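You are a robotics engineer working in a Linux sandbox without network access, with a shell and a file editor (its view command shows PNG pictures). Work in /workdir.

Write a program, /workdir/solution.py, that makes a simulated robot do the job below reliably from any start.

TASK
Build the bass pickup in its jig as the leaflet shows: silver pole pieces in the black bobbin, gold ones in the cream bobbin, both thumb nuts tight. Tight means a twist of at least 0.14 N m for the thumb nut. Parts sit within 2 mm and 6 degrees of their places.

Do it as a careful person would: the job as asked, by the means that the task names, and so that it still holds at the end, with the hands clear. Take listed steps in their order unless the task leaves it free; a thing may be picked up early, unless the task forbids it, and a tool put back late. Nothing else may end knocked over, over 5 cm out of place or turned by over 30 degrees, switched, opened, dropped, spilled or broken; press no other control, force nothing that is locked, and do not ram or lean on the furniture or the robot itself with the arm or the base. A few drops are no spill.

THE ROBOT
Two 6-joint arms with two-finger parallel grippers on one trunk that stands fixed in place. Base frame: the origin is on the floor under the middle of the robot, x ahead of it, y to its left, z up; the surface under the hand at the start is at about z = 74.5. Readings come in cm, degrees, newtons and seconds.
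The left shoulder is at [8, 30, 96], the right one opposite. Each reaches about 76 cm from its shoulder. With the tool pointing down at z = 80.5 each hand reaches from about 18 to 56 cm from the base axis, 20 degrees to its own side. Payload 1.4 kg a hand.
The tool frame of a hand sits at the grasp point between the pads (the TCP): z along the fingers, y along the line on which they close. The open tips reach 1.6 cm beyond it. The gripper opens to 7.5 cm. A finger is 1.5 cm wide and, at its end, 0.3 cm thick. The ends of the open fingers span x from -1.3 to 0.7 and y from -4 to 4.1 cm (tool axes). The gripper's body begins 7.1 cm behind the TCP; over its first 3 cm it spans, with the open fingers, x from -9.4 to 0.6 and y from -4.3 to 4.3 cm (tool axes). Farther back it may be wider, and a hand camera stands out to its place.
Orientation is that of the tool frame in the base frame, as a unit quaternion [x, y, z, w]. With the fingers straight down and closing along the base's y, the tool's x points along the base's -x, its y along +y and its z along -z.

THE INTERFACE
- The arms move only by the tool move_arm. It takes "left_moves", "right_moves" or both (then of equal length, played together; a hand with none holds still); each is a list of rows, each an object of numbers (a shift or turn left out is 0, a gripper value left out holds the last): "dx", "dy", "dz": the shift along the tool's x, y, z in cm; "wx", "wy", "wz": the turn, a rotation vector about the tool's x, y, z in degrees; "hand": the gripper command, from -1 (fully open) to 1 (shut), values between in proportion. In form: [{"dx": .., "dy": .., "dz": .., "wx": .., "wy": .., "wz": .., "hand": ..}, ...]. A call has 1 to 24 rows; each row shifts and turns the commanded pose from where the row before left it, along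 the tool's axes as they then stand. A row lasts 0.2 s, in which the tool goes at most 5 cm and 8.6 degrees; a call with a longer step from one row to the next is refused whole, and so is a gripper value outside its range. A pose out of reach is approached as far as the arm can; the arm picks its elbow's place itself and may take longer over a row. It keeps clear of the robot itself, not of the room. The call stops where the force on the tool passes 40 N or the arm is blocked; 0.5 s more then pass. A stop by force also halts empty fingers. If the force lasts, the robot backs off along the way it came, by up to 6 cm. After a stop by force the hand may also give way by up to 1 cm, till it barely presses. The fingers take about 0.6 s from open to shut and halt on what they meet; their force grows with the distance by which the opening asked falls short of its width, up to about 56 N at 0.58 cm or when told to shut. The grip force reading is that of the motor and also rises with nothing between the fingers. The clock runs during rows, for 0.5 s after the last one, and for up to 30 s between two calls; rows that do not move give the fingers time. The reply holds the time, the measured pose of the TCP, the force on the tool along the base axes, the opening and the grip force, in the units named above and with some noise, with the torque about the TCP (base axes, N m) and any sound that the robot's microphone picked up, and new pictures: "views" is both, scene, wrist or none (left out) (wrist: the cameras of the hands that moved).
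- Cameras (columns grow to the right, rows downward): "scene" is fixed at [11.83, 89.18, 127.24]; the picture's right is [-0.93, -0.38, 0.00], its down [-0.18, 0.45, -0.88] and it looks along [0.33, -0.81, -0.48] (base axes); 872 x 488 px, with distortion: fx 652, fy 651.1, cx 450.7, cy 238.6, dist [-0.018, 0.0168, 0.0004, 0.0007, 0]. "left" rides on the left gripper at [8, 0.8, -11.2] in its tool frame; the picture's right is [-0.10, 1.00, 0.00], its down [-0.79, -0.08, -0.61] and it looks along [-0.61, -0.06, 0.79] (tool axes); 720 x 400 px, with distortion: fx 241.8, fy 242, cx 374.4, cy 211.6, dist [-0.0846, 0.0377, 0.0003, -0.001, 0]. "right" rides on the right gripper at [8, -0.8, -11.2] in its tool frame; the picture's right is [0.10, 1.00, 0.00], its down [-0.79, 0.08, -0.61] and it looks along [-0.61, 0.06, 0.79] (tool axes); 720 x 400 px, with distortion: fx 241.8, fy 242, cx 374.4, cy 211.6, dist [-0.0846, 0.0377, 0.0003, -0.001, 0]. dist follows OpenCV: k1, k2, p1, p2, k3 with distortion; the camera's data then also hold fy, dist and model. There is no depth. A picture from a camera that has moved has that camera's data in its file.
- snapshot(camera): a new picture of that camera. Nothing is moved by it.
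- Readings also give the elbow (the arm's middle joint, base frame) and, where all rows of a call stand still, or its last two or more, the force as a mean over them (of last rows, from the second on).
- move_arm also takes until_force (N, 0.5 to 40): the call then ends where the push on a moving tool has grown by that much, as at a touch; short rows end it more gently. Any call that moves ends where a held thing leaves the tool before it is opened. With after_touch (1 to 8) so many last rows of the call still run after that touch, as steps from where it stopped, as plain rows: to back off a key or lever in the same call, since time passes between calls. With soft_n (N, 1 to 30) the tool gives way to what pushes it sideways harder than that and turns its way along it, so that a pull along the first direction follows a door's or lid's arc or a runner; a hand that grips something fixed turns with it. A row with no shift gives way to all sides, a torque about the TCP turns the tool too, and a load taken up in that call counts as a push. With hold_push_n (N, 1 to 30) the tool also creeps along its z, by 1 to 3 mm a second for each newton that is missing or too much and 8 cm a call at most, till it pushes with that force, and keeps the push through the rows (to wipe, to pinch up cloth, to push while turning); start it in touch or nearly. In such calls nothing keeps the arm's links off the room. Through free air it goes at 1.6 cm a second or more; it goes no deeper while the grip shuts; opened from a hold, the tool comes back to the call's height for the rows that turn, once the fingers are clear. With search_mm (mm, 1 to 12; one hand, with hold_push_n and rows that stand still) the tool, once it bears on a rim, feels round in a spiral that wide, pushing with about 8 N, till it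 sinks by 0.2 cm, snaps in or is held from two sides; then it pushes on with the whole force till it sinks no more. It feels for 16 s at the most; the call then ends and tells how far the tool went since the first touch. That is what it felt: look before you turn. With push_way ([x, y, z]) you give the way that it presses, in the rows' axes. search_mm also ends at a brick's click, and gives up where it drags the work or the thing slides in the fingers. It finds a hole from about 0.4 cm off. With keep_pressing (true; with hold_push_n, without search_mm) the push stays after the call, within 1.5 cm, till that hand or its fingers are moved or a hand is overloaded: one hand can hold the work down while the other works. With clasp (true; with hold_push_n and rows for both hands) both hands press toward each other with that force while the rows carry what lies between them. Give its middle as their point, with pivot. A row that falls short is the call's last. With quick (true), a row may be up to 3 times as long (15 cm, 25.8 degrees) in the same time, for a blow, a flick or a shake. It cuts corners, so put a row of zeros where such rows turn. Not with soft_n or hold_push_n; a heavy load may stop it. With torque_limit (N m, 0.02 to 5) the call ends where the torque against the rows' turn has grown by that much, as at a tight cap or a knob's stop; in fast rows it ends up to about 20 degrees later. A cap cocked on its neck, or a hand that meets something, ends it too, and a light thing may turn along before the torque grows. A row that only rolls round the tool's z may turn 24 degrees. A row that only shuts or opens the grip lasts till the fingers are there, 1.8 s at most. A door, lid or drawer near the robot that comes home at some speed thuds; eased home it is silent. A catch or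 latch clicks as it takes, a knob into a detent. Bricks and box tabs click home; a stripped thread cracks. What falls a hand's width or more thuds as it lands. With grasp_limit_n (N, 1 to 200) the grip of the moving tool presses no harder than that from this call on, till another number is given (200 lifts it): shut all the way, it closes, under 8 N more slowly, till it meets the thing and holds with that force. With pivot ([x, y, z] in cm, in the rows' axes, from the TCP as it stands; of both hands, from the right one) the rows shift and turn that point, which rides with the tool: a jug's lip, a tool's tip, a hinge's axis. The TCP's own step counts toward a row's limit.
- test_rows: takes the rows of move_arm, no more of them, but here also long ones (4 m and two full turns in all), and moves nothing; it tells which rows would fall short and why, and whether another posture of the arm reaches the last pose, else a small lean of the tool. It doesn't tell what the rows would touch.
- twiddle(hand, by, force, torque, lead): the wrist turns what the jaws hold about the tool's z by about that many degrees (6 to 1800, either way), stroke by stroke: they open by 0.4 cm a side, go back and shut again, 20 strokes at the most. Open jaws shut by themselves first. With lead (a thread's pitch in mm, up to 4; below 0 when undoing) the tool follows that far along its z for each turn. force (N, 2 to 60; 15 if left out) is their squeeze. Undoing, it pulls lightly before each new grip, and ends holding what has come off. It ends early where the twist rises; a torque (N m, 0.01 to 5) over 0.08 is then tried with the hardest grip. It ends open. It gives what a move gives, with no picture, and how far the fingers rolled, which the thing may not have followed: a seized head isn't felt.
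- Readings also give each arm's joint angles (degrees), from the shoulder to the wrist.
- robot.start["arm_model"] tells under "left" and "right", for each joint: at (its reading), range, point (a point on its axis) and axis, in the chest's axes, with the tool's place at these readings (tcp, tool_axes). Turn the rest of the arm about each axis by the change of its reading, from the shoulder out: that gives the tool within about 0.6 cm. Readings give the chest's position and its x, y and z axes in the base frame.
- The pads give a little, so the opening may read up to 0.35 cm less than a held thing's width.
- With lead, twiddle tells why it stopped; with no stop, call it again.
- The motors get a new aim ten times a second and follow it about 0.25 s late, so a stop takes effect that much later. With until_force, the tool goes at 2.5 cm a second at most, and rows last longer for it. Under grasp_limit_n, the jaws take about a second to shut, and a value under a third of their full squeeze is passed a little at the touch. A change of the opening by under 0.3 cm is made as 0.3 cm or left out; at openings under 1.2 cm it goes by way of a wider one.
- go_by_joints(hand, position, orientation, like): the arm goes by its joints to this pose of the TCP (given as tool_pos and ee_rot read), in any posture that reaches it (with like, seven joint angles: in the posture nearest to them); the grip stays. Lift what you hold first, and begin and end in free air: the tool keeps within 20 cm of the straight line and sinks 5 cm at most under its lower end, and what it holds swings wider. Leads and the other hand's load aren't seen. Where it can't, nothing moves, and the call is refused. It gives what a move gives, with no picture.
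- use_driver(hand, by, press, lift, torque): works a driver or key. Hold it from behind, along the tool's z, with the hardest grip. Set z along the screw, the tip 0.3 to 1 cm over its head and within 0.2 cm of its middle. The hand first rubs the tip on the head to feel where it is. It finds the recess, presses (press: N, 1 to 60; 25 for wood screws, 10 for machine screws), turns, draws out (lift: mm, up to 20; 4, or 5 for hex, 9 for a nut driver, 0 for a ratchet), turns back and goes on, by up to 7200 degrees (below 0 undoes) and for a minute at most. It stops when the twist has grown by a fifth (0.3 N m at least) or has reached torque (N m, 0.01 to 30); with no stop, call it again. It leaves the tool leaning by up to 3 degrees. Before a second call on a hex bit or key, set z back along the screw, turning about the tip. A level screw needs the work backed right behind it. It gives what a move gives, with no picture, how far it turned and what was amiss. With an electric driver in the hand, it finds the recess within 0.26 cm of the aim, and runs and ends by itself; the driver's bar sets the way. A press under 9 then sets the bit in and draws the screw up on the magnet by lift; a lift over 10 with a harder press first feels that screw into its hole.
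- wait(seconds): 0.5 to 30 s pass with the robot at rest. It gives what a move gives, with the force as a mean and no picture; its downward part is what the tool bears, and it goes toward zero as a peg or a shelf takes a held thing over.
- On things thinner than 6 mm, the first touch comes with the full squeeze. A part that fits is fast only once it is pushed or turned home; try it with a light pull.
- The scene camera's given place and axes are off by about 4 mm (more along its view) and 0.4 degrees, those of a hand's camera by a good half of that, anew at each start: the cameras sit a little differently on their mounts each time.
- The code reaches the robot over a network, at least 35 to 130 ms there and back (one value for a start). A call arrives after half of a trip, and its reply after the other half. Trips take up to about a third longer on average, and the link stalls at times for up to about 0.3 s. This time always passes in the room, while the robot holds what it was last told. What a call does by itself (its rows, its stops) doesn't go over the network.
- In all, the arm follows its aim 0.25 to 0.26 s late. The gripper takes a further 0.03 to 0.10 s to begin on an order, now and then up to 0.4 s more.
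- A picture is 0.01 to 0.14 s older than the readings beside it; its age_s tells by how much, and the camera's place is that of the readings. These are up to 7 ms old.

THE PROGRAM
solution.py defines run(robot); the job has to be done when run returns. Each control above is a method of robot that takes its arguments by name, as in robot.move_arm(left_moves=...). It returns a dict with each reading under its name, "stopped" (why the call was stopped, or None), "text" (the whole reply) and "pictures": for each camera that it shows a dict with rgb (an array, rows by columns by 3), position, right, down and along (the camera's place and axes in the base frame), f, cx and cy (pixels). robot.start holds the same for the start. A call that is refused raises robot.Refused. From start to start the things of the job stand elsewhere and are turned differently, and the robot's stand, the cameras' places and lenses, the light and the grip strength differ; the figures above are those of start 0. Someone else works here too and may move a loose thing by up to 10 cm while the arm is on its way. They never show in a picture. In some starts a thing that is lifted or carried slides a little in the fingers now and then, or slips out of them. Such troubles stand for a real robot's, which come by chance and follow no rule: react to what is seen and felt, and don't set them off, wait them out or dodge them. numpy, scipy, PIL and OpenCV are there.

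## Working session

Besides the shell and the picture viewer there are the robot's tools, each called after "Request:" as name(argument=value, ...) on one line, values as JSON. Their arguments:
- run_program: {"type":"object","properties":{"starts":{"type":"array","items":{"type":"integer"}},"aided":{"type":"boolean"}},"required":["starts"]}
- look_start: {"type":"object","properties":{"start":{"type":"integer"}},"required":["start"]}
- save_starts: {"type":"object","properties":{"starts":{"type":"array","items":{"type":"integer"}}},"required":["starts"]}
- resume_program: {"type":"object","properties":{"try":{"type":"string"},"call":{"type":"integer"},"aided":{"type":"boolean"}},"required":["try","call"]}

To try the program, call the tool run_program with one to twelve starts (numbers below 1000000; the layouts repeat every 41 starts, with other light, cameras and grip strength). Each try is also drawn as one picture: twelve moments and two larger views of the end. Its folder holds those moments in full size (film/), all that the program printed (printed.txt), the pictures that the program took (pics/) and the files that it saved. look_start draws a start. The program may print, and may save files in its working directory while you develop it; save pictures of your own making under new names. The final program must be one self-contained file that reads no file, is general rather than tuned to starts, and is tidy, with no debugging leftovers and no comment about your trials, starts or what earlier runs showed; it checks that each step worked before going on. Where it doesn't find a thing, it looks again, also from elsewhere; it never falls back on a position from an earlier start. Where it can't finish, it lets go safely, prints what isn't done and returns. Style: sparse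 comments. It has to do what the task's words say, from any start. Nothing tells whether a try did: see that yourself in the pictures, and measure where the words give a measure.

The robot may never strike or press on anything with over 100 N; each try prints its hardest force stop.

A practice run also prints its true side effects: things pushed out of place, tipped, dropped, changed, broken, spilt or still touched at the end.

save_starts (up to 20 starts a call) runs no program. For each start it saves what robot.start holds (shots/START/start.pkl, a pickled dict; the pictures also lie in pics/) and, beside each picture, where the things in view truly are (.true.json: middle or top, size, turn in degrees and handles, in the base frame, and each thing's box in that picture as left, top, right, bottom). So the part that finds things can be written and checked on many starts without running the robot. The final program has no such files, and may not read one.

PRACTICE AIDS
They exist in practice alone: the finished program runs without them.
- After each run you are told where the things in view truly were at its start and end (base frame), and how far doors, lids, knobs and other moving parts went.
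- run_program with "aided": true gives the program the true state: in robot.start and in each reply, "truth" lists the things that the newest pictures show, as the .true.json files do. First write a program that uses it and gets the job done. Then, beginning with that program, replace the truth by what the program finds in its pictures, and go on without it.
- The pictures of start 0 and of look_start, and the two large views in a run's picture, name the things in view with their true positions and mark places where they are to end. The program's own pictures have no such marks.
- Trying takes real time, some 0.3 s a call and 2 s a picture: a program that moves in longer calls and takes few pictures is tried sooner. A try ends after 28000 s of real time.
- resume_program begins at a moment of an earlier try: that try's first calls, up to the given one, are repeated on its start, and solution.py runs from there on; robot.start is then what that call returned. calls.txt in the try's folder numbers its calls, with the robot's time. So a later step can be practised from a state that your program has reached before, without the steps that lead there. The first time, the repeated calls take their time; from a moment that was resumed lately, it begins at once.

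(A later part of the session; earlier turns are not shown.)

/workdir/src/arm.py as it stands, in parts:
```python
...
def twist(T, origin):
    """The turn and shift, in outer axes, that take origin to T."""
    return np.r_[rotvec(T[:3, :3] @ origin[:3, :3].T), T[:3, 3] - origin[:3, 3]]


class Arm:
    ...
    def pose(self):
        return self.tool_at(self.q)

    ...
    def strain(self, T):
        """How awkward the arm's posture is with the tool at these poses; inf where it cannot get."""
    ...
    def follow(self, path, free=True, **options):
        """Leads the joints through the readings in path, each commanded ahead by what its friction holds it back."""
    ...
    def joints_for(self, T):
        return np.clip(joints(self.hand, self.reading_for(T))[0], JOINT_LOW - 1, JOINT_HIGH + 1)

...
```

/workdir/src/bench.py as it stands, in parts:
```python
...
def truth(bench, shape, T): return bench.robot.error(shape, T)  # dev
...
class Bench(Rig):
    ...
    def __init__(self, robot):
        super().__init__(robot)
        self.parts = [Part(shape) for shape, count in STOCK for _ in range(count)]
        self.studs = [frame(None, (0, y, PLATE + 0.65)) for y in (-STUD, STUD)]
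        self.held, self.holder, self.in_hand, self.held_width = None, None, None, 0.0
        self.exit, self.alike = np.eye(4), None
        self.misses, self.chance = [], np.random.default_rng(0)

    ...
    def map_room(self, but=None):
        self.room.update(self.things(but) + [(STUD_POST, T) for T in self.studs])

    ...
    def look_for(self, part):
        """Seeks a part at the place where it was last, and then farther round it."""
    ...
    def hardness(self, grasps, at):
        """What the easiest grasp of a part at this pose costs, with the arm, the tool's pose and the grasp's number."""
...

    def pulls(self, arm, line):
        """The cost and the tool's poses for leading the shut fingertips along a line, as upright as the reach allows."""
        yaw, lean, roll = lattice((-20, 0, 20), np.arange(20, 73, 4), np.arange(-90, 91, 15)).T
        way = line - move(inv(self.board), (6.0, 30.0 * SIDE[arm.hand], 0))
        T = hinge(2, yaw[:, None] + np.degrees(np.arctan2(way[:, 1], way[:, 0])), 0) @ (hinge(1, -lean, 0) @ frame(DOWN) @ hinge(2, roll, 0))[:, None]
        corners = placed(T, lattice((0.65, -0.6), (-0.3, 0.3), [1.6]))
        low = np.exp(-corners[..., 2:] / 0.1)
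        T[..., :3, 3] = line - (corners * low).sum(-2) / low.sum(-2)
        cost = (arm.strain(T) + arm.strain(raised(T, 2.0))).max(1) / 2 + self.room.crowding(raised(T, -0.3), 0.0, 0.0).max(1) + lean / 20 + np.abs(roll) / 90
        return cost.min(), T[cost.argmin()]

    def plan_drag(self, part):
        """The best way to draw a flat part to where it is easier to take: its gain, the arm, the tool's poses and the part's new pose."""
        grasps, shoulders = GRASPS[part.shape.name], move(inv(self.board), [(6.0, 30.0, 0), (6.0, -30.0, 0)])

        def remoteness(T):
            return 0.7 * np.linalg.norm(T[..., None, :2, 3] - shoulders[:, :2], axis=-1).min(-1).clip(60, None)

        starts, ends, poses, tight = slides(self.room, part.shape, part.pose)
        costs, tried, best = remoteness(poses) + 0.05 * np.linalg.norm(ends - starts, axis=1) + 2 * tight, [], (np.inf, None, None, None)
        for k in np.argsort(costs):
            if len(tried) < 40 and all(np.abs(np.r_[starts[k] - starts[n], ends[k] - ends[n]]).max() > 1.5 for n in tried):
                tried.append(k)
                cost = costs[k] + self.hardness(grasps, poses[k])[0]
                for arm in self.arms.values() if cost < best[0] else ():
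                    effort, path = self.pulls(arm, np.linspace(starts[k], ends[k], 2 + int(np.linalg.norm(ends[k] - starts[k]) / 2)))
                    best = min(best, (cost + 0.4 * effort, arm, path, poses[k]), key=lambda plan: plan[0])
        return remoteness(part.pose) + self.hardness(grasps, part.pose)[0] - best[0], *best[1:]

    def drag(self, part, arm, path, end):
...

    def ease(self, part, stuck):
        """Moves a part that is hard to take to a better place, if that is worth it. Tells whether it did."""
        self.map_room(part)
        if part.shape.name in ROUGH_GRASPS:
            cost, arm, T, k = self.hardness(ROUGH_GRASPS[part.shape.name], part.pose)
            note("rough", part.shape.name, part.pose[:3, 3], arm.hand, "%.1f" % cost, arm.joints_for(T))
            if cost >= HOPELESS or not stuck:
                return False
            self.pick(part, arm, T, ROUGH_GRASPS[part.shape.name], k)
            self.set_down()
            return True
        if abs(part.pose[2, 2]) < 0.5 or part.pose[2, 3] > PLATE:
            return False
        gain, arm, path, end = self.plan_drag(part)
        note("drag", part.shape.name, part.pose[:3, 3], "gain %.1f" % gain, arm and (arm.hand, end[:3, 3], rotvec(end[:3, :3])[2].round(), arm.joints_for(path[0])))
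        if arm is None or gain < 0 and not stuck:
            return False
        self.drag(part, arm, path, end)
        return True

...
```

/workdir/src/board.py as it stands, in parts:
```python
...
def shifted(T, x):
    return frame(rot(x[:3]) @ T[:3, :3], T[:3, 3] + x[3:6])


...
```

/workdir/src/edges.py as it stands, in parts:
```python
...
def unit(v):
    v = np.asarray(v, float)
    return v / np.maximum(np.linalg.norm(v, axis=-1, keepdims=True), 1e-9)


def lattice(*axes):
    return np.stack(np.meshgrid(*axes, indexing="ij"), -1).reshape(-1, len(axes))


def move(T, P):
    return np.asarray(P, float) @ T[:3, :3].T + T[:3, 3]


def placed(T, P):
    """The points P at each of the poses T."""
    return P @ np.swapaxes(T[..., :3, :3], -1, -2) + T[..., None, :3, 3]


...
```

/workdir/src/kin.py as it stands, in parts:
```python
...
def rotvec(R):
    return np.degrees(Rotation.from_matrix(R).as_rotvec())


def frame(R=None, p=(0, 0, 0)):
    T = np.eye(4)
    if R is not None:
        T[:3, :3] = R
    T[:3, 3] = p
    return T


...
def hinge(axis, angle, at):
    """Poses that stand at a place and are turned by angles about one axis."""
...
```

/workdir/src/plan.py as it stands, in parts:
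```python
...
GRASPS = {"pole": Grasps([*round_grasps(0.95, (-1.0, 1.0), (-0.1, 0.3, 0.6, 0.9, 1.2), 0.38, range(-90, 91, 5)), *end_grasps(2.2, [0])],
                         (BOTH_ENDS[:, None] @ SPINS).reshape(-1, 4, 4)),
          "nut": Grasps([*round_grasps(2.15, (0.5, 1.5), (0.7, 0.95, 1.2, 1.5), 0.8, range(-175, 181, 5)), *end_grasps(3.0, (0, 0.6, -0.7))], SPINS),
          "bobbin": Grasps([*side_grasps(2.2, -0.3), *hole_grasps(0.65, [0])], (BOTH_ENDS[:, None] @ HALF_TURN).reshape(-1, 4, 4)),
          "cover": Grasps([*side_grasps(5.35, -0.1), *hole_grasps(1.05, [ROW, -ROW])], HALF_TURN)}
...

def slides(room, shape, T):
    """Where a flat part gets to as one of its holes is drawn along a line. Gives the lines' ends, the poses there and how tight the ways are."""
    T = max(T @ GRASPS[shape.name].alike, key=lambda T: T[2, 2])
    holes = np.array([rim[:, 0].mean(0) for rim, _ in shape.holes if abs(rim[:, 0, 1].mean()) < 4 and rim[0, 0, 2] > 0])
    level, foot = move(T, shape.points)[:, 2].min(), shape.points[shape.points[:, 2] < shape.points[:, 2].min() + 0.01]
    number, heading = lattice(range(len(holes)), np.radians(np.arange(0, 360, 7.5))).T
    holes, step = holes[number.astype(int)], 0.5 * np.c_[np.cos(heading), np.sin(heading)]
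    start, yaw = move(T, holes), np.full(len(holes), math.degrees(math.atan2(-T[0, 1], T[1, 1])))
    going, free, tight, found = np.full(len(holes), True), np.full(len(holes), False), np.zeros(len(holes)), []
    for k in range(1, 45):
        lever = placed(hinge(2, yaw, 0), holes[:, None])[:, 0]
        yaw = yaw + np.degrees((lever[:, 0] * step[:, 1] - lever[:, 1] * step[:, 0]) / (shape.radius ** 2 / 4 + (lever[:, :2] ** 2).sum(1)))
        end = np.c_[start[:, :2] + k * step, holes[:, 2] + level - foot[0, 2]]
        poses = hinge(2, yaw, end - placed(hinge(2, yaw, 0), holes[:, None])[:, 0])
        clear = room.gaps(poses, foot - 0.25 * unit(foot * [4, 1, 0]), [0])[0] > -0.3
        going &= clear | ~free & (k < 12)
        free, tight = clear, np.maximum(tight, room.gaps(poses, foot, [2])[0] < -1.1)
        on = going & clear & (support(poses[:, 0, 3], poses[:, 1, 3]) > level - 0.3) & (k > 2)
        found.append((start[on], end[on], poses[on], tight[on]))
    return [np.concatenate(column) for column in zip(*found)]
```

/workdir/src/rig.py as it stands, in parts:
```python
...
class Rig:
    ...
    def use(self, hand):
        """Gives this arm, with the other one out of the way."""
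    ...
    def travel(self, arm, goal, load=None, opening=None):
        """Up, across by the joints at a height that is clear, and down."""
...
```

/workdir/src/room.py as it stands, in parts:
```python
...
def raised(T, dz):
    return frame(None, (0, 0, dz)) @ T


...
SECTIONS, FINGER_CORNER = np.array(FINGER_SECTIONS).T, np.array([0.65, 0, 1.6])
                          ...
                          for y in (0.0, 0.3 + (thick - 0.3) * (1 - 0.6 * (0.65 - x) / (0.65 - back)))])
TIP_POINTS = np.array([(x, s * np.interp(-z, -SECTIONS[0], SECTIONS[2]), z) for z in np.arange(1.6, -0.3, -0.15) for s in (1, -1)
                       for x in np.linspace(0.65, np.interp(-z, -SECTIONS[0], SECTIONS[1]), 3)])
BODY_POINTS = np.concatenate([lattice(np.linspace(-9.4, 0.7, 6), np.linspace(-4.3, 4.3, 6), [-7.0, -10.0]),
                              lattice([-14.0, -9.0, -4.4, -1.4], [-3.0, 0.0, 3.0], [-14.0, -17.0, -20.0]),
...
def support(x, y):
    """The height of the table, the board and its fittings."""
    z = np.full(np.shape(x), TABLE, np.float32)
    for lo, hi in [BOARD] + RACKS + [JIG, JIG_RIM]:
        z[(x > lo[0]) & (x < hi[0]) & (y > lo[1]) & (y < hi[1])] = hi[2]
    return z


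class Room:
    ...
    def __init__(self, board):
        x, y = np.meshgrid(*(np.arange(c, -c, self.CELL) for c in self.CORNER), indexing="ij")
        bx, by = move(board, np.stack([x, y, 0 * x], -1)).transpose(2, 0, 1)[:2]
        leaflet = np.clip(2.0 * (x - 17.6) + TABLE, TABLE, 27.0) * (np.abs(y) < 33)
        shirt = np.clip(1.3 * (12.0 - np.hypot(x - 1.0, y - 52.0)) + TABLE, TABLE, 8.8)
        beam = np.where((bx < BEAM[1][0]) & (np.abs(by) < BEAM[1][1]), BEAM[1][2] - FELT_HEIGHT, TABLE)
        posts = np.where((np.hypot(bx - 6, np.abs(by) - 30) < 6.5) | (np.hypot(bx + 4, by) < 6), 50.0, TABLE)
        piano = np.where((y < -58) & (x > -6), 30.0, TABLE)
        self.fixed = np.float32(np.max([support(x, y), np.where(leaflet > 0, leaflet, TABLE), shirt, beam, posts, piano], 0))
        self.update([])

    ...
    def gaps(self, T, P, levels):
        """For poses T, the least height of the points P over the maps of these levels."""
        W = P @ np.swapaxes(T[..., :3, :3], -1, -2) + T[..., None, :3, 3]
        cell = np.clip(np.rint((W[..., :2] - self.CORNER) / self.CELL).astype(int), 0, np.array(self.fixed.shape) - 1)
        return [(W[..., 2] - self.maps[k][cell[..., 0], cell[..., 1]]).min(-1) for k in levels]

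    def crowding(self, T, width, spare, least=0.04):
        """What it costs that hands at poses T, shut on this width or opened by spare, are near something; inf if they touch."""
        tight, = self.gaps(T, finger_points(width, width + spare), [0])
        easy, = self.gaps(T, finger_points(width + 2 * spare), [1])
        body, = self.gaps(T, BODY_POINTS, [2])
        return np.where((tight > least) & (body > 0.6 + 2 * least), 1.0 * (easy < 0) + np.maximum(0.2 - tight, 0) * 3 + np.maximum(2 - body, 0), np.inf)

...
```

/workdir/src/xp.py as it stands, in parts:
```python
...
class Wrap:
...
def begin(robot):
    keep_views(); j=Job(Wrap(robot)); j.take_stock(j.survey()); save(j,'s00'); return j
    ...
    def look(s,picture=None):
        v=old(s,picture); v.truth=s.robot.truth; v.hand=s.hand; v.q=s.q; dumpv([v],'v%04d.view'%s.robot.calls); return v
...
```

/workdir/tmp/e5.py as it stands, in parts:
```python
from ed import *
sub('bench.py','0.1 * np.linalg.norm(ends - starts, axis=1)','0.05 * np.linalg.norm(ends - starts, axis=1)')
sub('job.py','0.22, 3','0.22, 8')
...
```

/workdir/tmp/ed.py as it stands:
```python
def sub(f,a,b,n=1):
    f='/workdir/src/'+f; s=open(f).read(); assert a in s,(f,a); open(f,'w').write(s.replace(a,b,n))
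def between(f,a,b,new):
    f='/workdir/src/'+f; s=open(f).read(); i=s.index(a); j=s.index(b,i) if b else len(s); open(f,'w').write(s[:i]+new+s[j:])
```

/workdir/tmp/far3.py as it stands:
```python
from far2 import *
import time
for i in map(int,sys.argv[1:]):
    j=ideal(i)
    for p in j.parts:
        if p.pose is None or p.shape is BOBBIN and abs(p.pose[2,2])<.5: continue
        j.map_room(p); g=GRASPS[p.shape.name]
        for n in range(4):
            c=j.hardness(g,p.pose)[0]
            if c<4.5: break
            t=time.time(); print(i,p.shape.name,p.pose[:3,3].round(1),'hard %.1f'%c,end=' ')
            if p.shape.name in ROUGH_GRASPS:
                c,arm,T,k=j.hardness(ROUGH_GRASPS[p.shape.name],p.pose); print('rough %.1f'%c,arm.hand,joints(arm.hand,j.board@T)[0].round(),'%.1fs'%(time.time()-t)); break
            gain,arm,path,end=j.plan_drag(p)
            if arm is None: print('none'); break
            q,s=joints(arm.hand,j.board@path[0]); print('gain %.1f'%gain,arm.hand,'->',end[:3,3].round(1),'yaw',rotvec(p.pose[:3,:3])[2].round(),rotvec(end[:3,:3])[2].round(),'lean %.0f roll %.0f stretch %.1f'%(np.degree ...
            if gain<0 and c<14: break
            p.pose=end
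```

View /workdir/tmp/m.png

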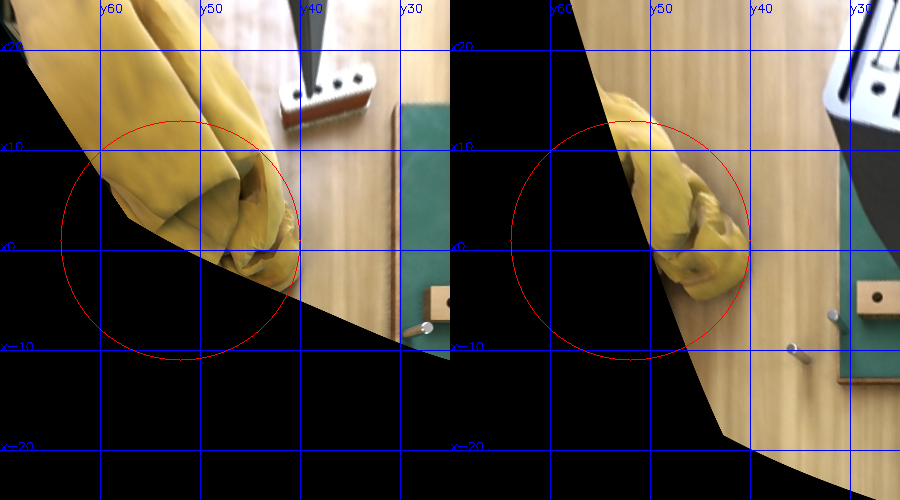

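```bash
cd /workdir/tmp; cat ed.py; cp -r ../src ../old/src_1530; cat > e1.py <<'E'
from ed import *
sub('room.py',"shirt = np.clip(1.3 * (12.0 - np.hypot(x - 1.0, y - 52.0)) + TABLE, TABLE, 8.8)","shirt = np.clip(3.0 * (14.0 - np.hypot(x - 1.0, y - 53.0)) + TABLE, TABLE, 9.0)")
sub('room.py',"for z in np.arange(1.6, -0.3, -0.15) for s in (1, -1)\n                       for x in np.linspace(0.65, np.interp(-z, -SECTIONS[0], SECTIONS[1]), 3)])",
 "for z in np.arange(1.6, -1.0, -0.15) for s in (1, -1)\n                       for x in (0.65, np.interp(-z, -SECTIONS[0], SECTIONS[1]))])")
s=open('../src/plan.py').read(); s=s[:s.index('def slides')]+'''def slides(room, shape, T):
    """Where a flat part gets to as a point of its outline is pushed along a line.

    Gives the lines' ends at the height of its top, the pushed faces' normals, the part's new poses and how tight the ways are.
    """
    T, body = max(T @ GRASPS[shape.name].alike, key=lambda T: T[2, 2]), shape.solids[0]
    level, foot = move(T, shape.points)[:, 2].min(), shape.points[shape.points[:, 2] < body.z0 + 0.01]
    flat = np.flatnonzero(np.abs(body.normal).max(1) > 0.999)
    number, slant = lattice(flat[(np.abs(body.rim[flat, 0]) < 0.6) | (flat % 2 == 0)], (-20, -10, 0, 10, 20)).T
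    spot, first = body.rim[number.astype(int)], math.degrees(math.atan2(-T[0, 1], T[1, 1]))
    normal = body.normal[number.astype(int)] @ rot([0, 0, first]).T
    step, start = placed(hinge(2, slant, 0), -0.5 * normal[:, None])[:, 0], move(T, spot) * [1, 1, 0] + [0, 0, level + shape.size[2]]
    yaw, found = np.full(len(spot), first), []
    going, free, tight = np.full(len(spot), True), np.full(len(spot), False), np.zeros(len(spot))
    for k in range(1, 19):
        lever = placed(hinge(2, yaw, 0), spot[:, None])[:, 0]
        yaw = yaw + np.degrees(np.cross(lever, step)[:, 2] / ((0.6 * shape.radius) ** 2 + (lever ** 2).sum(1)))
        end = start + k * step
        poses = hinge(2, yaw, end - placed(hinge(2, yaw, 0), (spot + [0, 0, body.z1])[:, None])[:, 0])
        clear = room.gaps(poses, foot - 0.3 * unit(foot * [4, 1, 0]), [0])[0] > -0.3
        going &= (clear | ~free & (k < 12)) & (np.abs(yaw - first - slant) < 32)
        free, tight = clear, np.maximum(tight, room.gaps(poses, foot, [2])[0] < -1.1)
        on = going & (clear | (k > 6)) & (support(poses[:, 0, 3], poses[:, 1, 3]) > level - 0.3) & (k > 2)
        found.append((start[on], end[on], normal[on], poses[on], tight[on]))
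    return [np.concatenate(column) for column in zip(*found)]
'''
open('../src/plan.py','w').write(s)
between('bench.py','    def pulls(self','    def ease(self','''    def pushes(self, arm, start, end, normal):
        """The cost and the tool's poses for pushing a face along a line with the shut fingertips."""
        yaw, lean, roll, depth = lattice((-20, 0, 20), np.arange(20, 73, 4), np.arange(-105, 106, 15), (0.7, 1.05)).T
        way = start - move(inv(self.board), (6.0, 30.0 * SIDE[arm.hand], 0))
        T = hinge(2, yaw + math.degrees(math.atan2(way[1], way[0])), 0) @ hinge(1, -lean, 0) @ frame(DOWN) @ hinge(2, roll, 0)
        P = placed(T, TIP_POINTS)
        height = P[..., 2] - P[..., 2].min(1, keepdims=True) - depth[:, None]
        front, low_front = (np.where(height < h, -P @ normal, -np.inf) for h in (0.0, -0.5))
        share = np.exp((front - front.max(1, keepdims=True)) / 0.08)[..., None]
        touch = np.c_[((P * share).sum(1) / share.sum(1))[:, :2], P[..., 2].min(1) + depth]
        ramp = 2 * (front.max(1) - low_front.max(1))
        line = np.linspace(start + 0.6 * normal, end, 2 + int(np.linalg.norm(end - start) / 2))
        T = np.repeat(T[:, None], len(line), 1)
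        T[..., :3, 3] = line - touch[:, None]
        cost = (arm.strain(T) + arm.strain(raised(T, 2.0))).max(1) / 2 + lean / 40 + ramp + 4 * (1.05 - depth) + np.where(ramp > 2.2, np.inf, 0)
        on = np.isfinite(cost)
        cost[on] += self.room.crowding(T[on], 0.0, 0.0).max(1, initial=0)
        return cost.min(), T[cost.argmin()]

    def plan_push(self, part):
        """The best way to push a flat part to where it is easier to take: its gain, the arm, the tool's poses and the part's new pose."""
        grasps, shoulders = GRASPS[part.shape.name], move(inv(self.board), [(6.0, 30.0, 0), (6.0, -30.0, 0)])

        def remoteness(T):
            x, y = T[..., 0, 3], T[..., 1, 3]
            behind_board = (x > 10) * (support(x, y) < 0) * np.maximum(36 - np.abs(y), 0)
            return 0.7 * np.linalg.norm(T[..., None, :2, 3] - shoulders[:, :2], axis=-1).min(-1).clip(60, None) + 0.7 * behind_board

        starts, ends, normals, poses, tight = slides(self.room, part.shape, part.pose)
        costs = remoteness(poses) + 0.05 * np.linalg.norm(ends - starts, axis=1) + 2 * tight + self.chance.random(len(poses)) * min(part.failures, 2)
        tried, best = [], (np.inf, None, None, None)
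        for k in np.argsort(costs):
            if len(tried) < 150 and costs[k] < best[0] and all(np.abs(np.r_[starts[k] - starts[n], ends[k] - ends[n]]).max() > 0.9 for n in tried):
                tried.append(k)
                cost = costs[k] + self.hardness(grasps, poses[k])[0]
                for arm in self.arms.values() if cost < best[0] else ():
                    effort, path = self.pushes(arm, starts[k], ends[k], normals[k])
                    best = min(best, (cost + 0.4 * effort, arm, path, poses[k]), key=lambda plan: plan[0])
        return remoteness(part.pose) + self.hardness(grasps, part.pose)[0] - best[0], *best[1:]

    def push(self, part, arm, path, end):
        self.use(arm.hand)
        self.map_room()
        self.travel(arm, raised(path[0], 2.5), opening=0.0)
        for height in (1.2, 0.3, 0.0):
            arm.look()
            arm.line(raised(path[0], height), 0.7)
        note("  push from", twist(arm.pose, path[0]), arm.q, truth(self, part.shape, part.pose))
        arm.follow([arm.joints_for(shifted(a, twist(b, a) * k / 5)) for a, b in zip(path, path[1:]) for k in range(1, 6)], free=False)
        note("  push to", twist(arm.pose, path[-1]), arm.q, truth(self, part.shape, end))
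        part.pose, part.sharp = end, False
        arm.line(frame(None, 0.5 * unit((path[0] - path[-1])[:3, 3]) + (0, 0, 2.5)) @ arm.pose, 0.7)

''')
sub('bench.py','self.plan_drag(part)','self.plan_push(part)'); sub('bench.py','self.drag(part, arm, path, end)','self.push(part, arm, path, end)')
sub('bench.py','''note("drag", part.shape.name, part.pose[:3, 3], "gain %.1f" % gain, arm and (arm.hand, end[:3, 3], rotvec(end[:3, :3])[2].round(), arm.joints_for(path[0])))''',
 '''note("push", part.shape.name, part.pose[:3, 3], "yaw %.0f gain %.1f" % ((rotvec(part.pose[:3, :3])[2] + 90) % 180 - 90, gain), *(arm and (arm.hand, end[:3, 3], "%.0f" % ((rotvec(end[:3, :3])[2] + 90) % 180 - 90), path[0][2, :3], (path[-1] - path[0])[:2, 3]) or ()))''')
E
python e1.py; sed -i 's/plan_drag/plan_push/; s/range(4)/range(9)/' far3.py; time python far3.py 4 6 18 19 23 25 27 29 33 38 13 24 36
```

```text
def sub(f,a,b,n=1):
    f='/workdir/src/'+f; s=open(f).read(); assert a in s,(f,a); open(f,'w').write(s.replace(a,b,n))
def between(f,a,b,new):
    f='/workdir/src/'+f; s=open(f).read(); i=s.index(a); j=s.index(b,i) if b else len(s); open(f,'w').write(s[:i]+new+s[j:])
4 cover [  8.9 -15.    1. ] hard 6.1 gain 7.2 right -> [  4.5 -19.6   1. ] yaw -98.0 -135.0 lean 64 roll 84 stretch 47.5 hard 0.6 1.8s
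4 bobbin [15.4  9.6 -0.3] hard 14.0 gain 0.9 left -> [15.8 18.4 -0.3] yaw -1.0 17.0 lean 56 roll -57 stretch 50.6 hard 14.0 0.9s
4 bobbin [15.8 18.4 -0.3] hard 14.0 gain -2.8 left -> [14.9 22.  -0.3] yaw 17.0 4.0 lean 52 roll 74 stretch 50.9 hard 14.0 1.6s
4 bobbin [14.9 22.  -0.3] hard 14.0 gain 3.9 left -> [15.3 30.9 -0.3] yaw 4.0 -9.0 lean 48 roll -103 stretch 48.8 hard 14.0 1.6s
4 bobbin [15.3 30.9 -0.3] hard 14.0 gain 1.2 left -> [15.8 36.3 -0.3] yaw -9.0 -17.0 lean 52 roll 89 stretch 47.7 hard 14.0 2.1s
4 bobbin [15.8 36.3 -0.3] hard 14.0 gain -1.3 left -> [16.  37.7 -0.3] yaw -17.0 -21.0 lean 48 roll 105 stretch 47.6 hard 14.0 2.9s
4 bobbin [16.  37.7 -0.3] hard 14.0 gain -1.4 left -> [16.4 39.1 -0.3] yaw -21.0 -25.0 lean 52 roll 104 stretch 46.5 hard 14.0 3.2s
4 bobbin [16.4 39.1 -0.3] hard 14.0 gain -4.3 left -> [17.  40.3 -0.3] yaw -25.0 -19.0 lean 56 roll -72 stretch 49.6 hard 14.0 4.7s
4 bobbin [17.  40.3 -0.3] hard 14.0 none
6 bobbin [11.7  3.6  0.6] hard 14.0 gain 5.0 left -> [7.7 0.6 0.6] yaw 18.0 14.0 lean 52 roll -74 stretch 50.7 hard 6.5 1.6s
6 bobbin [7.7 0.6 0.6] hard 6.5 gain 2.8 right -> [7.  5.6 0.6] yaw 14.0 -5.0 lean 40 roll -89 stretch 49.4 hard 3.1 1.2s
18 bobbin [ 9.7 10.9  0.6] hard 14.0 gain 13.8 left -> [ 6.  18.7  0.6] yaw -68.0 -36.0 lean 48 roll -103 stretch 48.4 hard 1.5 1.2s
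19 bobbin [14.3 15.6  0.3] hard 14.0 gain 16.1 left -> [15.3 23.9 -0.2] yaw -0.0 -12.0 lean 52 roll -57 stretch 47.9 hard 2.7 2.4s
23 bobbin [15.5  3.4 -0.3] hard 14.0 gain -3.4 left -> [15.2  2.  -0.3] yaw 177.0 -179.0 lean 52 roll 87 stretch 50.1 hard 14.0 1.3s
23 bobbin [15.2  2.  -0.3] hard 14.0 gain -3.4 left -> [15.1  0.6 -0.3] yaw -179.0 -175.0 lean 52 roll 102 stretch 49.6 hard 14.0 1.5s
23 bobbin [15.1  0.6 -0.3] hard 14.0 gain -2.2 left -> [15.1 -0.9 -0.3] yaw -175.0 -173.0 lean 52 roll 102 stretch 49.1 hard 14.0 1.6s
23 bobbin [15.1 -0.9 -0.3] hard 14.0 gain -2.0 left -> [15.1 -2.9 -0.3] yaw -173.0 -171.0 lean 52 roll 102 stretch 49.1 hard 14.0 1.3s
23 bobbin [15.1 -2.9 -0.3] hard 14.0 gain -2.8 left -> [15.2 -4.9 -0.3] yaw -171.0 -169.0 lean 52 roll 87 stretch 50.2 hard 14.0 1.5s
23 bobbin [15.2 -4.9 -0.3] hard 14.0 none
25 bobbin [8.2 9.8 0.6] hard 14.0 gain 12.9 left -> [ 0.6 14.5  0.6] yaw 137.0 149.0 lean 48 roll -103 stretch 50.7 hard 0.9 0.4s
27 bobbin [11.2 -0.9  0.6] hard 14.0 gain 12.6 right -> [8.4 6.9 0.6] yaw 84.0 132.0 lean 44 roll -86 stretch 46.8 hard 0.9 1.6s
29 cover [ 11.9 -17.5   1. ] hard 14.0 gain 7.9 right -> [  8.7 -12.    1. ] yaw 18.0 7.0 lean 60 roll 59 stretch 50.5 hard 4.4 4.8s
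29 bobbin [14.3 17.7  0.4] hard 14.0 none
33 cover [12.4 -4.9  1. ] hard 14.0 gain -0.9 right -> [13.  -5.1  1. ] yaw -12.0 -2.0 lean 48 roll 88 stretch 44.4 hard 14.0 6.8s
33 cover [13.  -5.1  1. ] hard 14.0 gain 5.9 right -> [ 13.2 -13.1   1. ] yaw -2.0 3.0 lean 60 roll 85 stretch 50.8 hard 5.1 3.7s
33 cover [ 13.2 -13.1   1. ] hard 5.1 gain 6.6 right -> [  5.2 -15.9   1. ] yaw 3.0 -8.0 lean 56 roll 87 stretch 50.4 hard 0.5 1.6s
33 bobbin [14.7 13.3  0.3] hard 14.0 gain 2.9 left -> [15.6 22.3 -0.2] yaw 165.0 174.0 lean 56 roll -71 stretch 50.2 hard 14.0 1.6s
33 bobbin [15.6 22.3 -0.2] hard 14.0 gain 4.4 left -> [15.5 31.1 -0.2] yaw 174.0 -172.0 lean 56 roll -72 stretch 48.8 hard 14.0 0.4s
33 bobbin [15.5 31.1 -0.2] hard 14.0 gain 8.4 left -> [15.  35.  -0.2] yaw -172.0 179.0 lean 52 roll 74 stretch 49.4 hard 6.3 1.3s
33 bobbin [15.  35.  -0.2] hard 6.3 gain -1.3 left -> [15.1 36.3 -0.2] yaw 179.0 -175.0 lean 52 roll 74 stretch 48.3 hard 6.5 2.1s
38 bobbin [12.7  2.9  0.6] hard 14.0 gain 13.8 right -> [6.7 2.5 0.6] yaw 173.0 179.0 lean 48 roll 75 stretch 49.8 hard 1.1 1.0s
38 pole [-3.   9.2  1.1] hard 6.9 rough 1.6 left [-24.  60.  62.  47. -28. -67.] 0.2s
13 bobbin [12.8  9.8  0.6] hard 5.2 gain 5.1 right -> [11.8 13.5  0.6] yaw -165.0 -174.0 lean 40 roll -100 stretch 46.1 hard 0.6 5.2s
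24 bobbin [12.4  9.   0.6] hard 7.4 gain 6.8 left -> [ 5.7 14.7  0.6] yaw -129.0 -111.0 lean 56 roll -86 stretch 50.7 hard 1.3 0.8s
36 pole [-6.6 33.9  0.2] hard 14.0 rough 8.6 right [ 22.  81.  40.   6.  -9. -59.] 0.0s
36 pole [-11.6  33.1   0.2] hard 6.2 rough 5.3 left [-26.  71.  59.  -3. -12. -61.] 0.1s
real	1m29.529s
user	1m25.928s
sys	0m1.928s
```

```bash
cd /workdir/tmp; cat > e2.py <<'E'
from ed import *
between('room.py','TIP_POINTS =','BODY_POINTS =','''TIP_POINTS = np.r_[[(x, s * np.interp(-z, -SECTIONS[0], SECTIONS[2]), z) for z in 1.6 - np.linspace(0, 1.6, 22) ** 2 for s in (1, -1)
                    for x in (0.65, np.interp(-z, -SECTIONS[0], SECTIONS[1]))],
                   lattice(np.linspace(-0.6, 0.65, 12), (-0.3, 0.3), [1.6]), lattice((-0.6, 0.65), np.linspace(-0.3, 0.3, 7), [1.6])]
''')
s=open('../src/plan.py').read(); s=s[:s.index('def slides')]+'''def handles(shape):
    """Where and which way a fingertip can push a flat part: points of its top, ways, and the faces' normals (zero in holes)."""
    body = shape.solids[0]
    for k, (spot, normal) in enumerate(zip(body.rim, body.normal)):
        if np.abs(normal).max() > 0.999 and (abs(spot[0]) < 0.6 or k % 2):
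            yield from ((spot + (0, 0, body.z1), rot([0, 0, slant]) @ -normal, normal) for slant in range(-20, 21, 10))
    for spot in (rim[:, 0].mean(0) for rim, _ in shape.holes):
        if spot[2] > 0:
            yield from ((spot, rot([0, 0, heading])[0], np.zeros(3)) for heading in np.arange(0, 360, 7.5))


def slides(room, shape, T):
    """Where a flat part gets to as its handles are moved along lines. Gives the lines' ends, the normals, the new poses and how tight the ways are."""
    T = max(T @ GRASPS[shape.name].alike, key=lambda T: T[2, 2])
    level, foot = move(T, shape.points)[:, 2].min(), shape.points[shape.points[:, 2] < shape.points[:, 2].min() + 0.01]
    spot, way, normal = (np.array(column) for column in zip(*handles(shape)))
    first = math.degrees(math.atan2(-T[0, 1], T[1, 1]))
    start, step, yaw = move(T, spot), 0.5 * way @ rot([0, 0, first]).T, np.full(len(spot), first)
    going, free, tight, found = np.full(len(spot), True), np.full(len(spot), False), np.zeros(len(spot)), []
    for k in range(1, 45):
        lever = placed(hinge(2, yaw, 0), spot[:, None] * [1, 1, 0])[:, 0]
        yaw = yaw + np.degrees(np.cross(lever, step)[:, 2] / ((0.6 * shape.radius) ** 2 + (lever ** 2).sum(1)))
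        end = np.c_[(start + k * step)[:, :2], spot[:, 2] + level - foot[0, 2]]
        poses = hinge(2, yaw, end - placed(hinge(2, yaw, 0), spot[:, None])[:, 0])
        facing = (placed(hinge(2, yaw, 0), normal[:, None])[:, 0] * step).sum(1) < -0.42
        clear = room.gaps(poses, foot - 0.3 * unit(foot * [4, 1, 0]), [0])[0] > -0.3
        going &= (clear | ~free & (k < 19)) & (facing & (k < 19) | ~normal.any(1))
        free, tight = clear, np.maximum(tight, room.gaps(poses, foot, [2])[0] < -1.1)
        on = going & (clear | (k > 6)) & (support(poses[:, 0, 3], poses[:, 1, 3]) > level - 0.3) & (k > 4)
        found.append((start[on], end[on], normal[on] @ rot([0, 0, first]).T, poses[on], tight[on]))
    return [np.concatenate(column) for column in zip(*found)]
'''
open('../src/plan.py','w').write(s)
between('bench.py','    def pushes(self','    def plan_push(self','''    def pushes(self, arm, start, end, normal):
        """The cost and the tool's poses for leading the shut fingertips along a line, against a face or with a corner in a hole."""
        in_hole = not normal.any()
        yaw, lean, roll, depth = lattice((-20, 0, 20), np.arange(20, 73, 4), np.arange(-110, 111, 10), (0.15, 0.22, 0.3) if in_hole else (0.7, 1.05)).T
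        out = start - move(inv(self.board), (6.0, 30.0 * SIDE[arm.hand], 0))
        T = hinge(2, yaw + math.degrees(math.atan2(out[1], out[0])), 0) @ hinge(1, -lean, 0) @ frame(DOWN) @ hinge(2, roll, 0)
        P = placed(T, TIP_POINTS)
        height = (P[..., 2] - P[..., 2].min(1, keepdims=True)) / depth[:, None]
        front, low_front = (np.where(height < h, P @ (unit(end - start) if in_hole else -normal), -np.inf) for h in (1.0, 0.4))
        ramp = (front.max(1) - low_front.max(1)) / (0.6 * depth)
        share = (height < 1 if in_hole else np.exp((front - front.max(1, keepdims=True)) / 0.08))[..., None]
        touch = np.c_[((P * share).sum(1) / share.sum(1))[:, :2], P[..., 2].min(1) + depth]
        on = (ramp < 2.2) & ((np.linalg.norm((P - touch[:, None])[..., :2], axis=-1) * (height < 1)).max(1) < (0.55 if in_hole else np.inf))
        line = np.linspace(start + 0.6 * normal, end, 2 + int(np.linalg.norm(end - start) / 2))
        T = np.repeat(T[on, None], len(line), 1)
        T[..., :3, 3] = line - touch[on, None]
        cost = (arm.strain(T) + arm.strain(raised(T, 2.0))).max(1) / 2 + (lean / 40 + ramp + 3 * (1 - depth / depth.max()))[on]
        on = np.isfinite(cost)
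        cost[on] += self.room.crowding(T[on], 0.0, 0.0).max(1, initial=0)
        return cost.min(), raised(T[cost.argmin()], -0.45 * in_hole)

''')
sub('bench.py',"+ 2 * tight + self.chance.random(len(poses)) * min(part.failures, 2)\n","+ 2 * tight + self.chance.random(len(poses)) * min(part.failures, 2)\n        costs += ~normals.any(1) * (0.5 if part.pose[2, 3] < 0.5 else 8.0)\n")
sub('bench.py',"for height in (1.2, 0.3, 0.0):\n            arm.look()\n            arm.line(raised(path[0], height), 0.7)","for height in (1.3, 0.9, 0.0):\n            arm.look()\n            arm.line(raised(path[0], height), 0.7, free=height > 0)")
sub('bench.py',"self.travel(arm, raised(path[0], 2.5), opening=0.0)","self.travel(arm, raised(path[0], 2.4), opening=0.0)")
E
python e2.py; sed -i "s/'hard %.1f'%j.hardness(g,end)\[0\]/'g',-path[0][2,:3],'tip %.2f'%move(path[0],TIP_POINTS)[:,2].min(),'hard %.1f'%j.hardness(g,end)[0]/" far3.py; (python far3.py 4 23 29 > a.txt & python far3.py 19 33 6 25 27 > b.txt; wait); cat a.txt b.txt
```

```text
4 cover [  8.9 -15.    1. ] hard 6.1 gain 7.2 right -> [  5.2 -21.3   1. ] yaw -98.0 -140.0 lean 52 roll -69 stretch 48.3 g [ 0.27 -0.74  0.62] tip 1.03 hard 0.6 4.0s
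4 bobbin [15.4  9.6 -0.3] hard 14.0 gain 11.0 left -> [15.7 29.6 -0.3] yaw -1.0 -1.0 lean 56 roll -67 stretch 49.6 g [ 0.28 -0.78  0.56] tip -0.33 hard 14.0 5.3s
4 bobbin [15.7 29.6 -0.3] hard 14.0 gain 2.4 left -> [15.3 36.  -0.3] yaw -1.0 7.0 lean 48 roll -96 stretch 48.8 g [-0.13 -0.73  0.67] tip -0.70 hard 14.0 12.5s
4 bobbin [15.3 36.  -0.3] hard 14.0 gain 16.3 left -> [ 4.4 33.8 -0.3] yaw 7.0 -82.0 lean 56 roll 82 stretch 47.2 g [0.28 0.78 0.56] tip -0.33 hard 1.3 17.5s
23 bobbin [15.5  3.4 -0.3] hard 14.0 gain 10.7 left -> [16.7 25.4 -0.3] yaw 177.0 177.0 lean 56 roll -82 stretch 49.6 g [ 0.28 -0.78  0.56] tip -0.33 hard 14.0 4.0s
23 bobbin [16.7 25.4 -0.3] hard 14.0 gain 1.9 left -> [16.1 34.2 -0.3] yaw 177.0 -169.0 lean 52 roll -86 stretch 49.0 g [ 0.   -0.79  0.62] tip -0.35 hard 14.0 18.8s
23 bobbin [16.1 34.2 -0.3] hard 14.0 gain 10.2 left -> [ 6.3 35.5 -0.3] yaw -169.0 -119.0 lean 60 roll -54 stretch 50.8 g [ 0.3  -0.81  0.5 ] tip -0.26 hard 4.7 12.6s
23 bobbin [ 6.3 35.5 -0.3] hard 4.7 gain 3.3 left -> [-4.9 36.6 -0.3] yaw -119.0 -93.0 lean 36 roll 0 stretch 45.6 g [ 0.59 -0.    0.81] tip -0.41 hard 0.2 12.7s
29 cover [ 11.9 -17.5   1. ] hard 14.0 gain 7.5 right -> [  9.2 -13.4   1. ] yaw 18.0 13.0 lean 64 roll 81 stretch 50.4 g [0.31 0.84 0.44] tip 1.03 hard 4.7 9.0s
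29 cover [  9.2 -13.4   1. ] hard 4.7 gain 3.2 right -> [  3.  -18.2   1. ] yaw 13.0 26.0 lean 56 roll -92 stretch 50.0 g [ 0.14 -0.82  0.56] tip 1.38 hard 0.8 3.0s
29 bobbin [14.3 17.7  0.4] hard 14.0 gain 12.8 left -> [ 6.5 16.7 -0.1] yaw -7.0 50.0 lean 64 roll -80 stretch 50.8 g [ 0.31 -0.84  0.44] tip 0.36 hard 14.0 12.2s
29 bobbin [ 6.5 16.7 -0.1] hard 14.0 gain 16.2 left -> [-1.7 16.3 -0.1] yaw 50.0 -4.0 lean 52 roll -73 stretch 47.5 g [ 0.39 -0.68  0.62] tip -0.11 hard 0.6 3.1s
19 bobbin [14.3 15.6  0.3] hard 14.0 gain 16.4 left -> [ 7.2 12.6 -0.2] yaw -0.0 57.0 lean 48 roll -64 stretch 46.7 g [ 0.48 -0.57  0.67] tip 0.07 hard 14.0 22.2s
19 bobbin [ 7.2 12.6 -0.2] hard 14.0 gain 9.8 left -> [ 6.5 19.7 -0.2] yaw 57.0 5.0 lean 32 roll -18 stretch 45.8 g [ 0.5  -0.18  0.85] tip -0.32 hard 2.8 12.3s
33 cover [12.4 -4.9  1. ] hard 14.0 gain 7.6 left -> [ 11.5 -10.4   1. ] yaw -12.0 4.0 lean 56 roll -83 stretch 50.4 g [ 0.28 -0.78  0.56] tip 1.38 hard 4.2 7.3s
33 bobbin [14.7 13.3  0.3] hard 14.0 gain 18.4 left -> [ 7.1 14.9 -0.2] yaw 165.0 120.0 lean 56 roll -82 stretch 48.2 g [ 0.28 -0.78  0.56] tip 0.14 hard 14.0 5.3s
33 bobbin [ 7.1 14.9 -0.2] hard 14.0 gain 12.9 left -> [ 0.3 17.5 -0.2] yaw 120.0 170.0 lean 44 roll -65 stretch 45.3 g [ 0.45 -0.53  0.72] tip -0.34 hard 1.0 14.5s
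6 bobbin [11.7  3.6  0.6] hard 14.0 gain 10.5 left -> [-0.7 19.7  0.6] yaw 18.0 40.0 lean 52 roll -63 stretch 48.2 g [ 0.51 -0.6   0.62] tip 0.49 hard 0.3 22.0s
25 bobbin [8.2 9.8 0.6] hard 14.0 gain 13.9 left -> [-0.1 12.8  0.6] yaw 137.0 158.0 lean 56 roll 78 stretch 49.9 g [0.14 0.82 0.56] tip 0.55 hard 0.6 0.5s
27 bobbin [11.2 -0.9  0.6] hard 14.0 gain 13.4 left -> [ 7.7 -6.2  0.6] yaw 84.0 32.0 lean 44 roll 86 stretch 48.2 g [0.   0.69 0.72] tip 0.20 hard 0.7 3.0s
```

```bash
cd /workdir/tmp; cat > e3.py <<'E'
from ed import *
sub('plan.py',"    going, free, tight, found = np.full(len(spot), True), np.full(len(spot), False), np.zeros(len(spot)), []\n",
"""    feet = [foot - inset * unit(foot * [4, 1, 0]) for inset in (0.3, 0.5, 0.7, 0.9)]
    core = next((P for P in feet if room.gaps(hinge(2, first, (*T[:2, 3], level - foot[0, 2])), P, [0])[0] > -0.3), feet[-1])
    going, tight, found = np.full(len(spot), True), np.zeros(len(spot)), []
""")
between('plan.py',"        clear = room.gaps(poses, foot - 0.3","        found.append(","""        going &= (room.gaps(poses, core, [0])[0] > -0.3) & (facing & (k < 19) | ~normal.any(1))
        tight = np.maximum(tight, room.gaps(poses, foot, [2])[0] < -1.1)
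        on = going & (support(poses[:, 0, 3], poses[:, 1, 3]) > level - 0.3) & (k > 4)
""")
between('bench.py',"        costs = remoteness(poses)","        for k in np.argsort(costs):","""        kinds = np.c_[unit(ends - starts), ~normals.any(1)]
        costs = remoteness(poses) + 0.05 * np.linalg.norm(ends - starts, axis=1) + 2 * tight + kinds[:, 3] * (0.5 if part.pose[2, 3] < 0.5 else 8.0)
        costs += sum(4.0 * (np.linalg.norm(kinds - kind, axis=1) < 0.6) for place, kind in self.pushed if np.linalg.norm(place - part.pose[:3, 3]) < 1.5)
        tried, best = [], (np.inf, None, None, None, None)
""")
sub('bench.py',"if len(tried) < 150 and costs[k] < best[0] and all(np.abs(np.r_[starts[k] - starts[n], ends[k] - ends[n]]).max() > 0.9 for n in tried):",
 "if len(tried) < 120 and costs[k] < best[0] and np.abs(np.c_[starts[tried] - starts[k], (ends[tried] - ends[k]) / 2]).max(1).min(initial=1) > 0.8:")
sub('bench.py',"(cost + 0.4 * effort, arm, path, poses[k])","(cost + 0.4 * effort, arm, path, poses[k], kinds[k])")
sub('bench.py',"gain, arm, path, end = self.plan_push(part)","gain, arm, path, end, kind = self.plan_push(part)")
sub('bench.py',"        self.push(part, arm, path, end)\n","        self.pushed.append((part.pose[:3, 3], kind))\n        self.push(part, arm, path, end)\n")
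sub('bench.py',"its gain, the arm, the tool's poses and the part's new pose.","its gain, the arm, its path, the new pose and the kind of push.")
sub('bench.py',"self.misses, self.chance = [], np","self.misses, self.pushed, self.chance = [], [], np")
sub('bench.py',"(path[-1] - path[0])[:2, 3]) or ()))","(path[-1] - path[0])[:2, 3], kind[3]) or ()))")
E
python e3.py; (python far3.py 29 23 > a.txt & python far3.py 19 33  > b.txt; wait); cat a.txt b.txt
cat > ../solution.py <<'E'
import sys; sys.path.insert(0,'/workdir/src')
from xp import *
def run(robot):
    j=begin(robot)
    try:
      for p in j.parts:
        if p.shape in (BOBBIN,COVER) and p.pose is not None:
            for k in range(8):
                j.map_room(p)
                if j.hardness(GRASPS[p.shape.name],p.pose)[0]<4.5 and (k==0 or p.sharp): break
                try:
                    if not p.sharp: j.look_for(p); j.map_room(p)
                    h=j.hardness(GRASPS[p.shape.name],p.pose)[0]; print('hard',h)
                    if h<4.5 or not j.ease(p,h>13): break
                except Trouble as t: print('Trying',t); break
    except Exception: traceback.print_exc(file=sys.stdout)
    print([p.shape.name for p in j.parts if p.pose is None])
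E
```

```text
29 cover [ 11.9 -17.5   1. ] hard 14.0 19 bobbin [14.3 15.6  0.3] hard 14.0 Traceback (most recent call last):
  File "/workdir/tmp/far3.py", line 14, in <module>
    gain,arm,path,end=j.plan_push(p)
    ^^^^^^^^^^^^^^^^^
ValueError: too many values to unpack (expected 4)
Traceback (most recent call last):
  File "/workdir/tmp/far3.py", line 14, in <module>
    gain,arm,path,end=j.plan_push(p)
    ^^^^^^^^^^^^^^^^^
ValueError: too many values to unpack (expected 4)
```

```bash
cd /workdir/tmp; sed -i 's/gain,arm,path,end=j/gain,arm,path,end,_=j/' far3.py; (python far3.py 29 23 > a.txt & python far3.py 19 33  > b.txt; wait); cat a.txt b.txt | cut -c1-190
```

```text
29 cover [ 11.9 -17.5   1. ] hard 14.0 gain 9.8 right -> [  2.1 -30.7   1. ] yaw 18.0 -14.0 lean 56 roll 82 stretch 47.7 g [0.28 0.78 0.56] tip 1.41 hard 0.5 6.1s
29 bobbin [14.3 17.7  0.4] hard 14.0 gain -1.1 left -> [14.5 22.2 -0.1] yaw -7.0 -4.0 lean 64 roll -80 stretch 50.8 g [ 0.31 -0.84  0.44] tip 0.36 hard 14.0 5.5s
29 bobbin [14.5 22.2 -0.1] hard 14.0 gain -1.0 left -> [14.8 26.7 -0.1] yaw -4.0 -4.0 lean 64 roll -80 stretch 50.4 g [ 0.31 -0.84  0.44] tip -0.04 hard 14.0 6.7s
29 bobbin [14.8 26.7 -0.1] hard 14.0 gain -1.6 left -> [15.  30.2 -0.1] yaw -4.0 -4.0 lean 64 roll -68 stretch 50.6 g [ 0.31 -0.84  0.44] tip -0.04 hard 14.0 7.8s
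29 bobbin [15.  30.2 -0.1] hard 14.0 gain -0.8 left -> [15.9 35.6 -0.1] yaw -4.0 -25.0 lean 60 roll 82 stretch 50.7 g [0.3  0.81 0.5 ] tip -0.13 hard 14.0 6.7s
29 bobbin [15.9 35.6 -0.1] hard 14.0 none
23 bobbin [15.5  3.4 -0.3] hard 14.0 gain 10.7 left -> [16.7 25.4 -0.3] yaw 177.0 177.0 lean 56 roll -82 stretch 49.6 g [ 0.28 -0.78  0.56] tip -0.33 hard 14.0 2.3s
23 bobbin [16.7 25.4 -0.3] hard 14.0 gain 1.9 left -> [16.1 34.2 -0.3] yaw 177.0 -169.0 lean 52 roll -86 stretch 49.0 g [ 0.   -0.79  0.62] tip -0.35 hard 14.0 8.5s
23 bobbin [16.1 34.2 -0.3] hard 14.0 gain 9.5 left -> [ 8.1 38.4 -0.3] yaw -169.0 128.0 lean 60 roll -54 stretch 50.9 g [ 0.3  -0.81  0.5 ] tip -0.26 hard 3.9 6.3s
19 bobbin [14.3 15.6  0.3] hard 14.0 gain 25.2 left -> [14.7 36.1 -0.2] yaw -0.0 -0.0 lean 44 roll 65 stretch 48.6 g [0.45 0.53 0.72] tip 0.07 hard 1.2 3.2s
33 cover [12.4 -4.9  1. ] hard 14.0 gain 11.0 right -> [  4.4 -19.9   1. ] yaw -12.0 -5.0 lean 52 roll 63 stretch 47.6 g [0.51 0.6  0.62] tip 1.33 hard 0.3 12.4s
33 bobbin [14.7 13.3  0.3] hard 14.0 gain 9.5 left -> [14.7 31.2 -0.2] yaw 165.0 -179.0 lean 52 roll 48 stretch 50.6 g [0.51 0.6  0.62] tip 0.06 hard 14.0 3.7s
33 bobbin [14.7 31.2 -0.2] hard 14.0 gain 9.0 left -> [14.1 36.2 -0.2] yaw -179.0 -176.0 lean 48 roll 45 stretch 50.2 g [0.64 0.37 0.67] tip -0.34 hard 5.0 2.1s
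33 bobbin [14.1 36.2 -0.2] hard 5.0 gain 6.3 left -> [-4.  37.  -0.2] yaw -176.0 81.0 lean 48 roll -19 stretch 50.0 g [ 0.7  -0.25  0.67] tip -0.34 hard 0.2 14.0s
```

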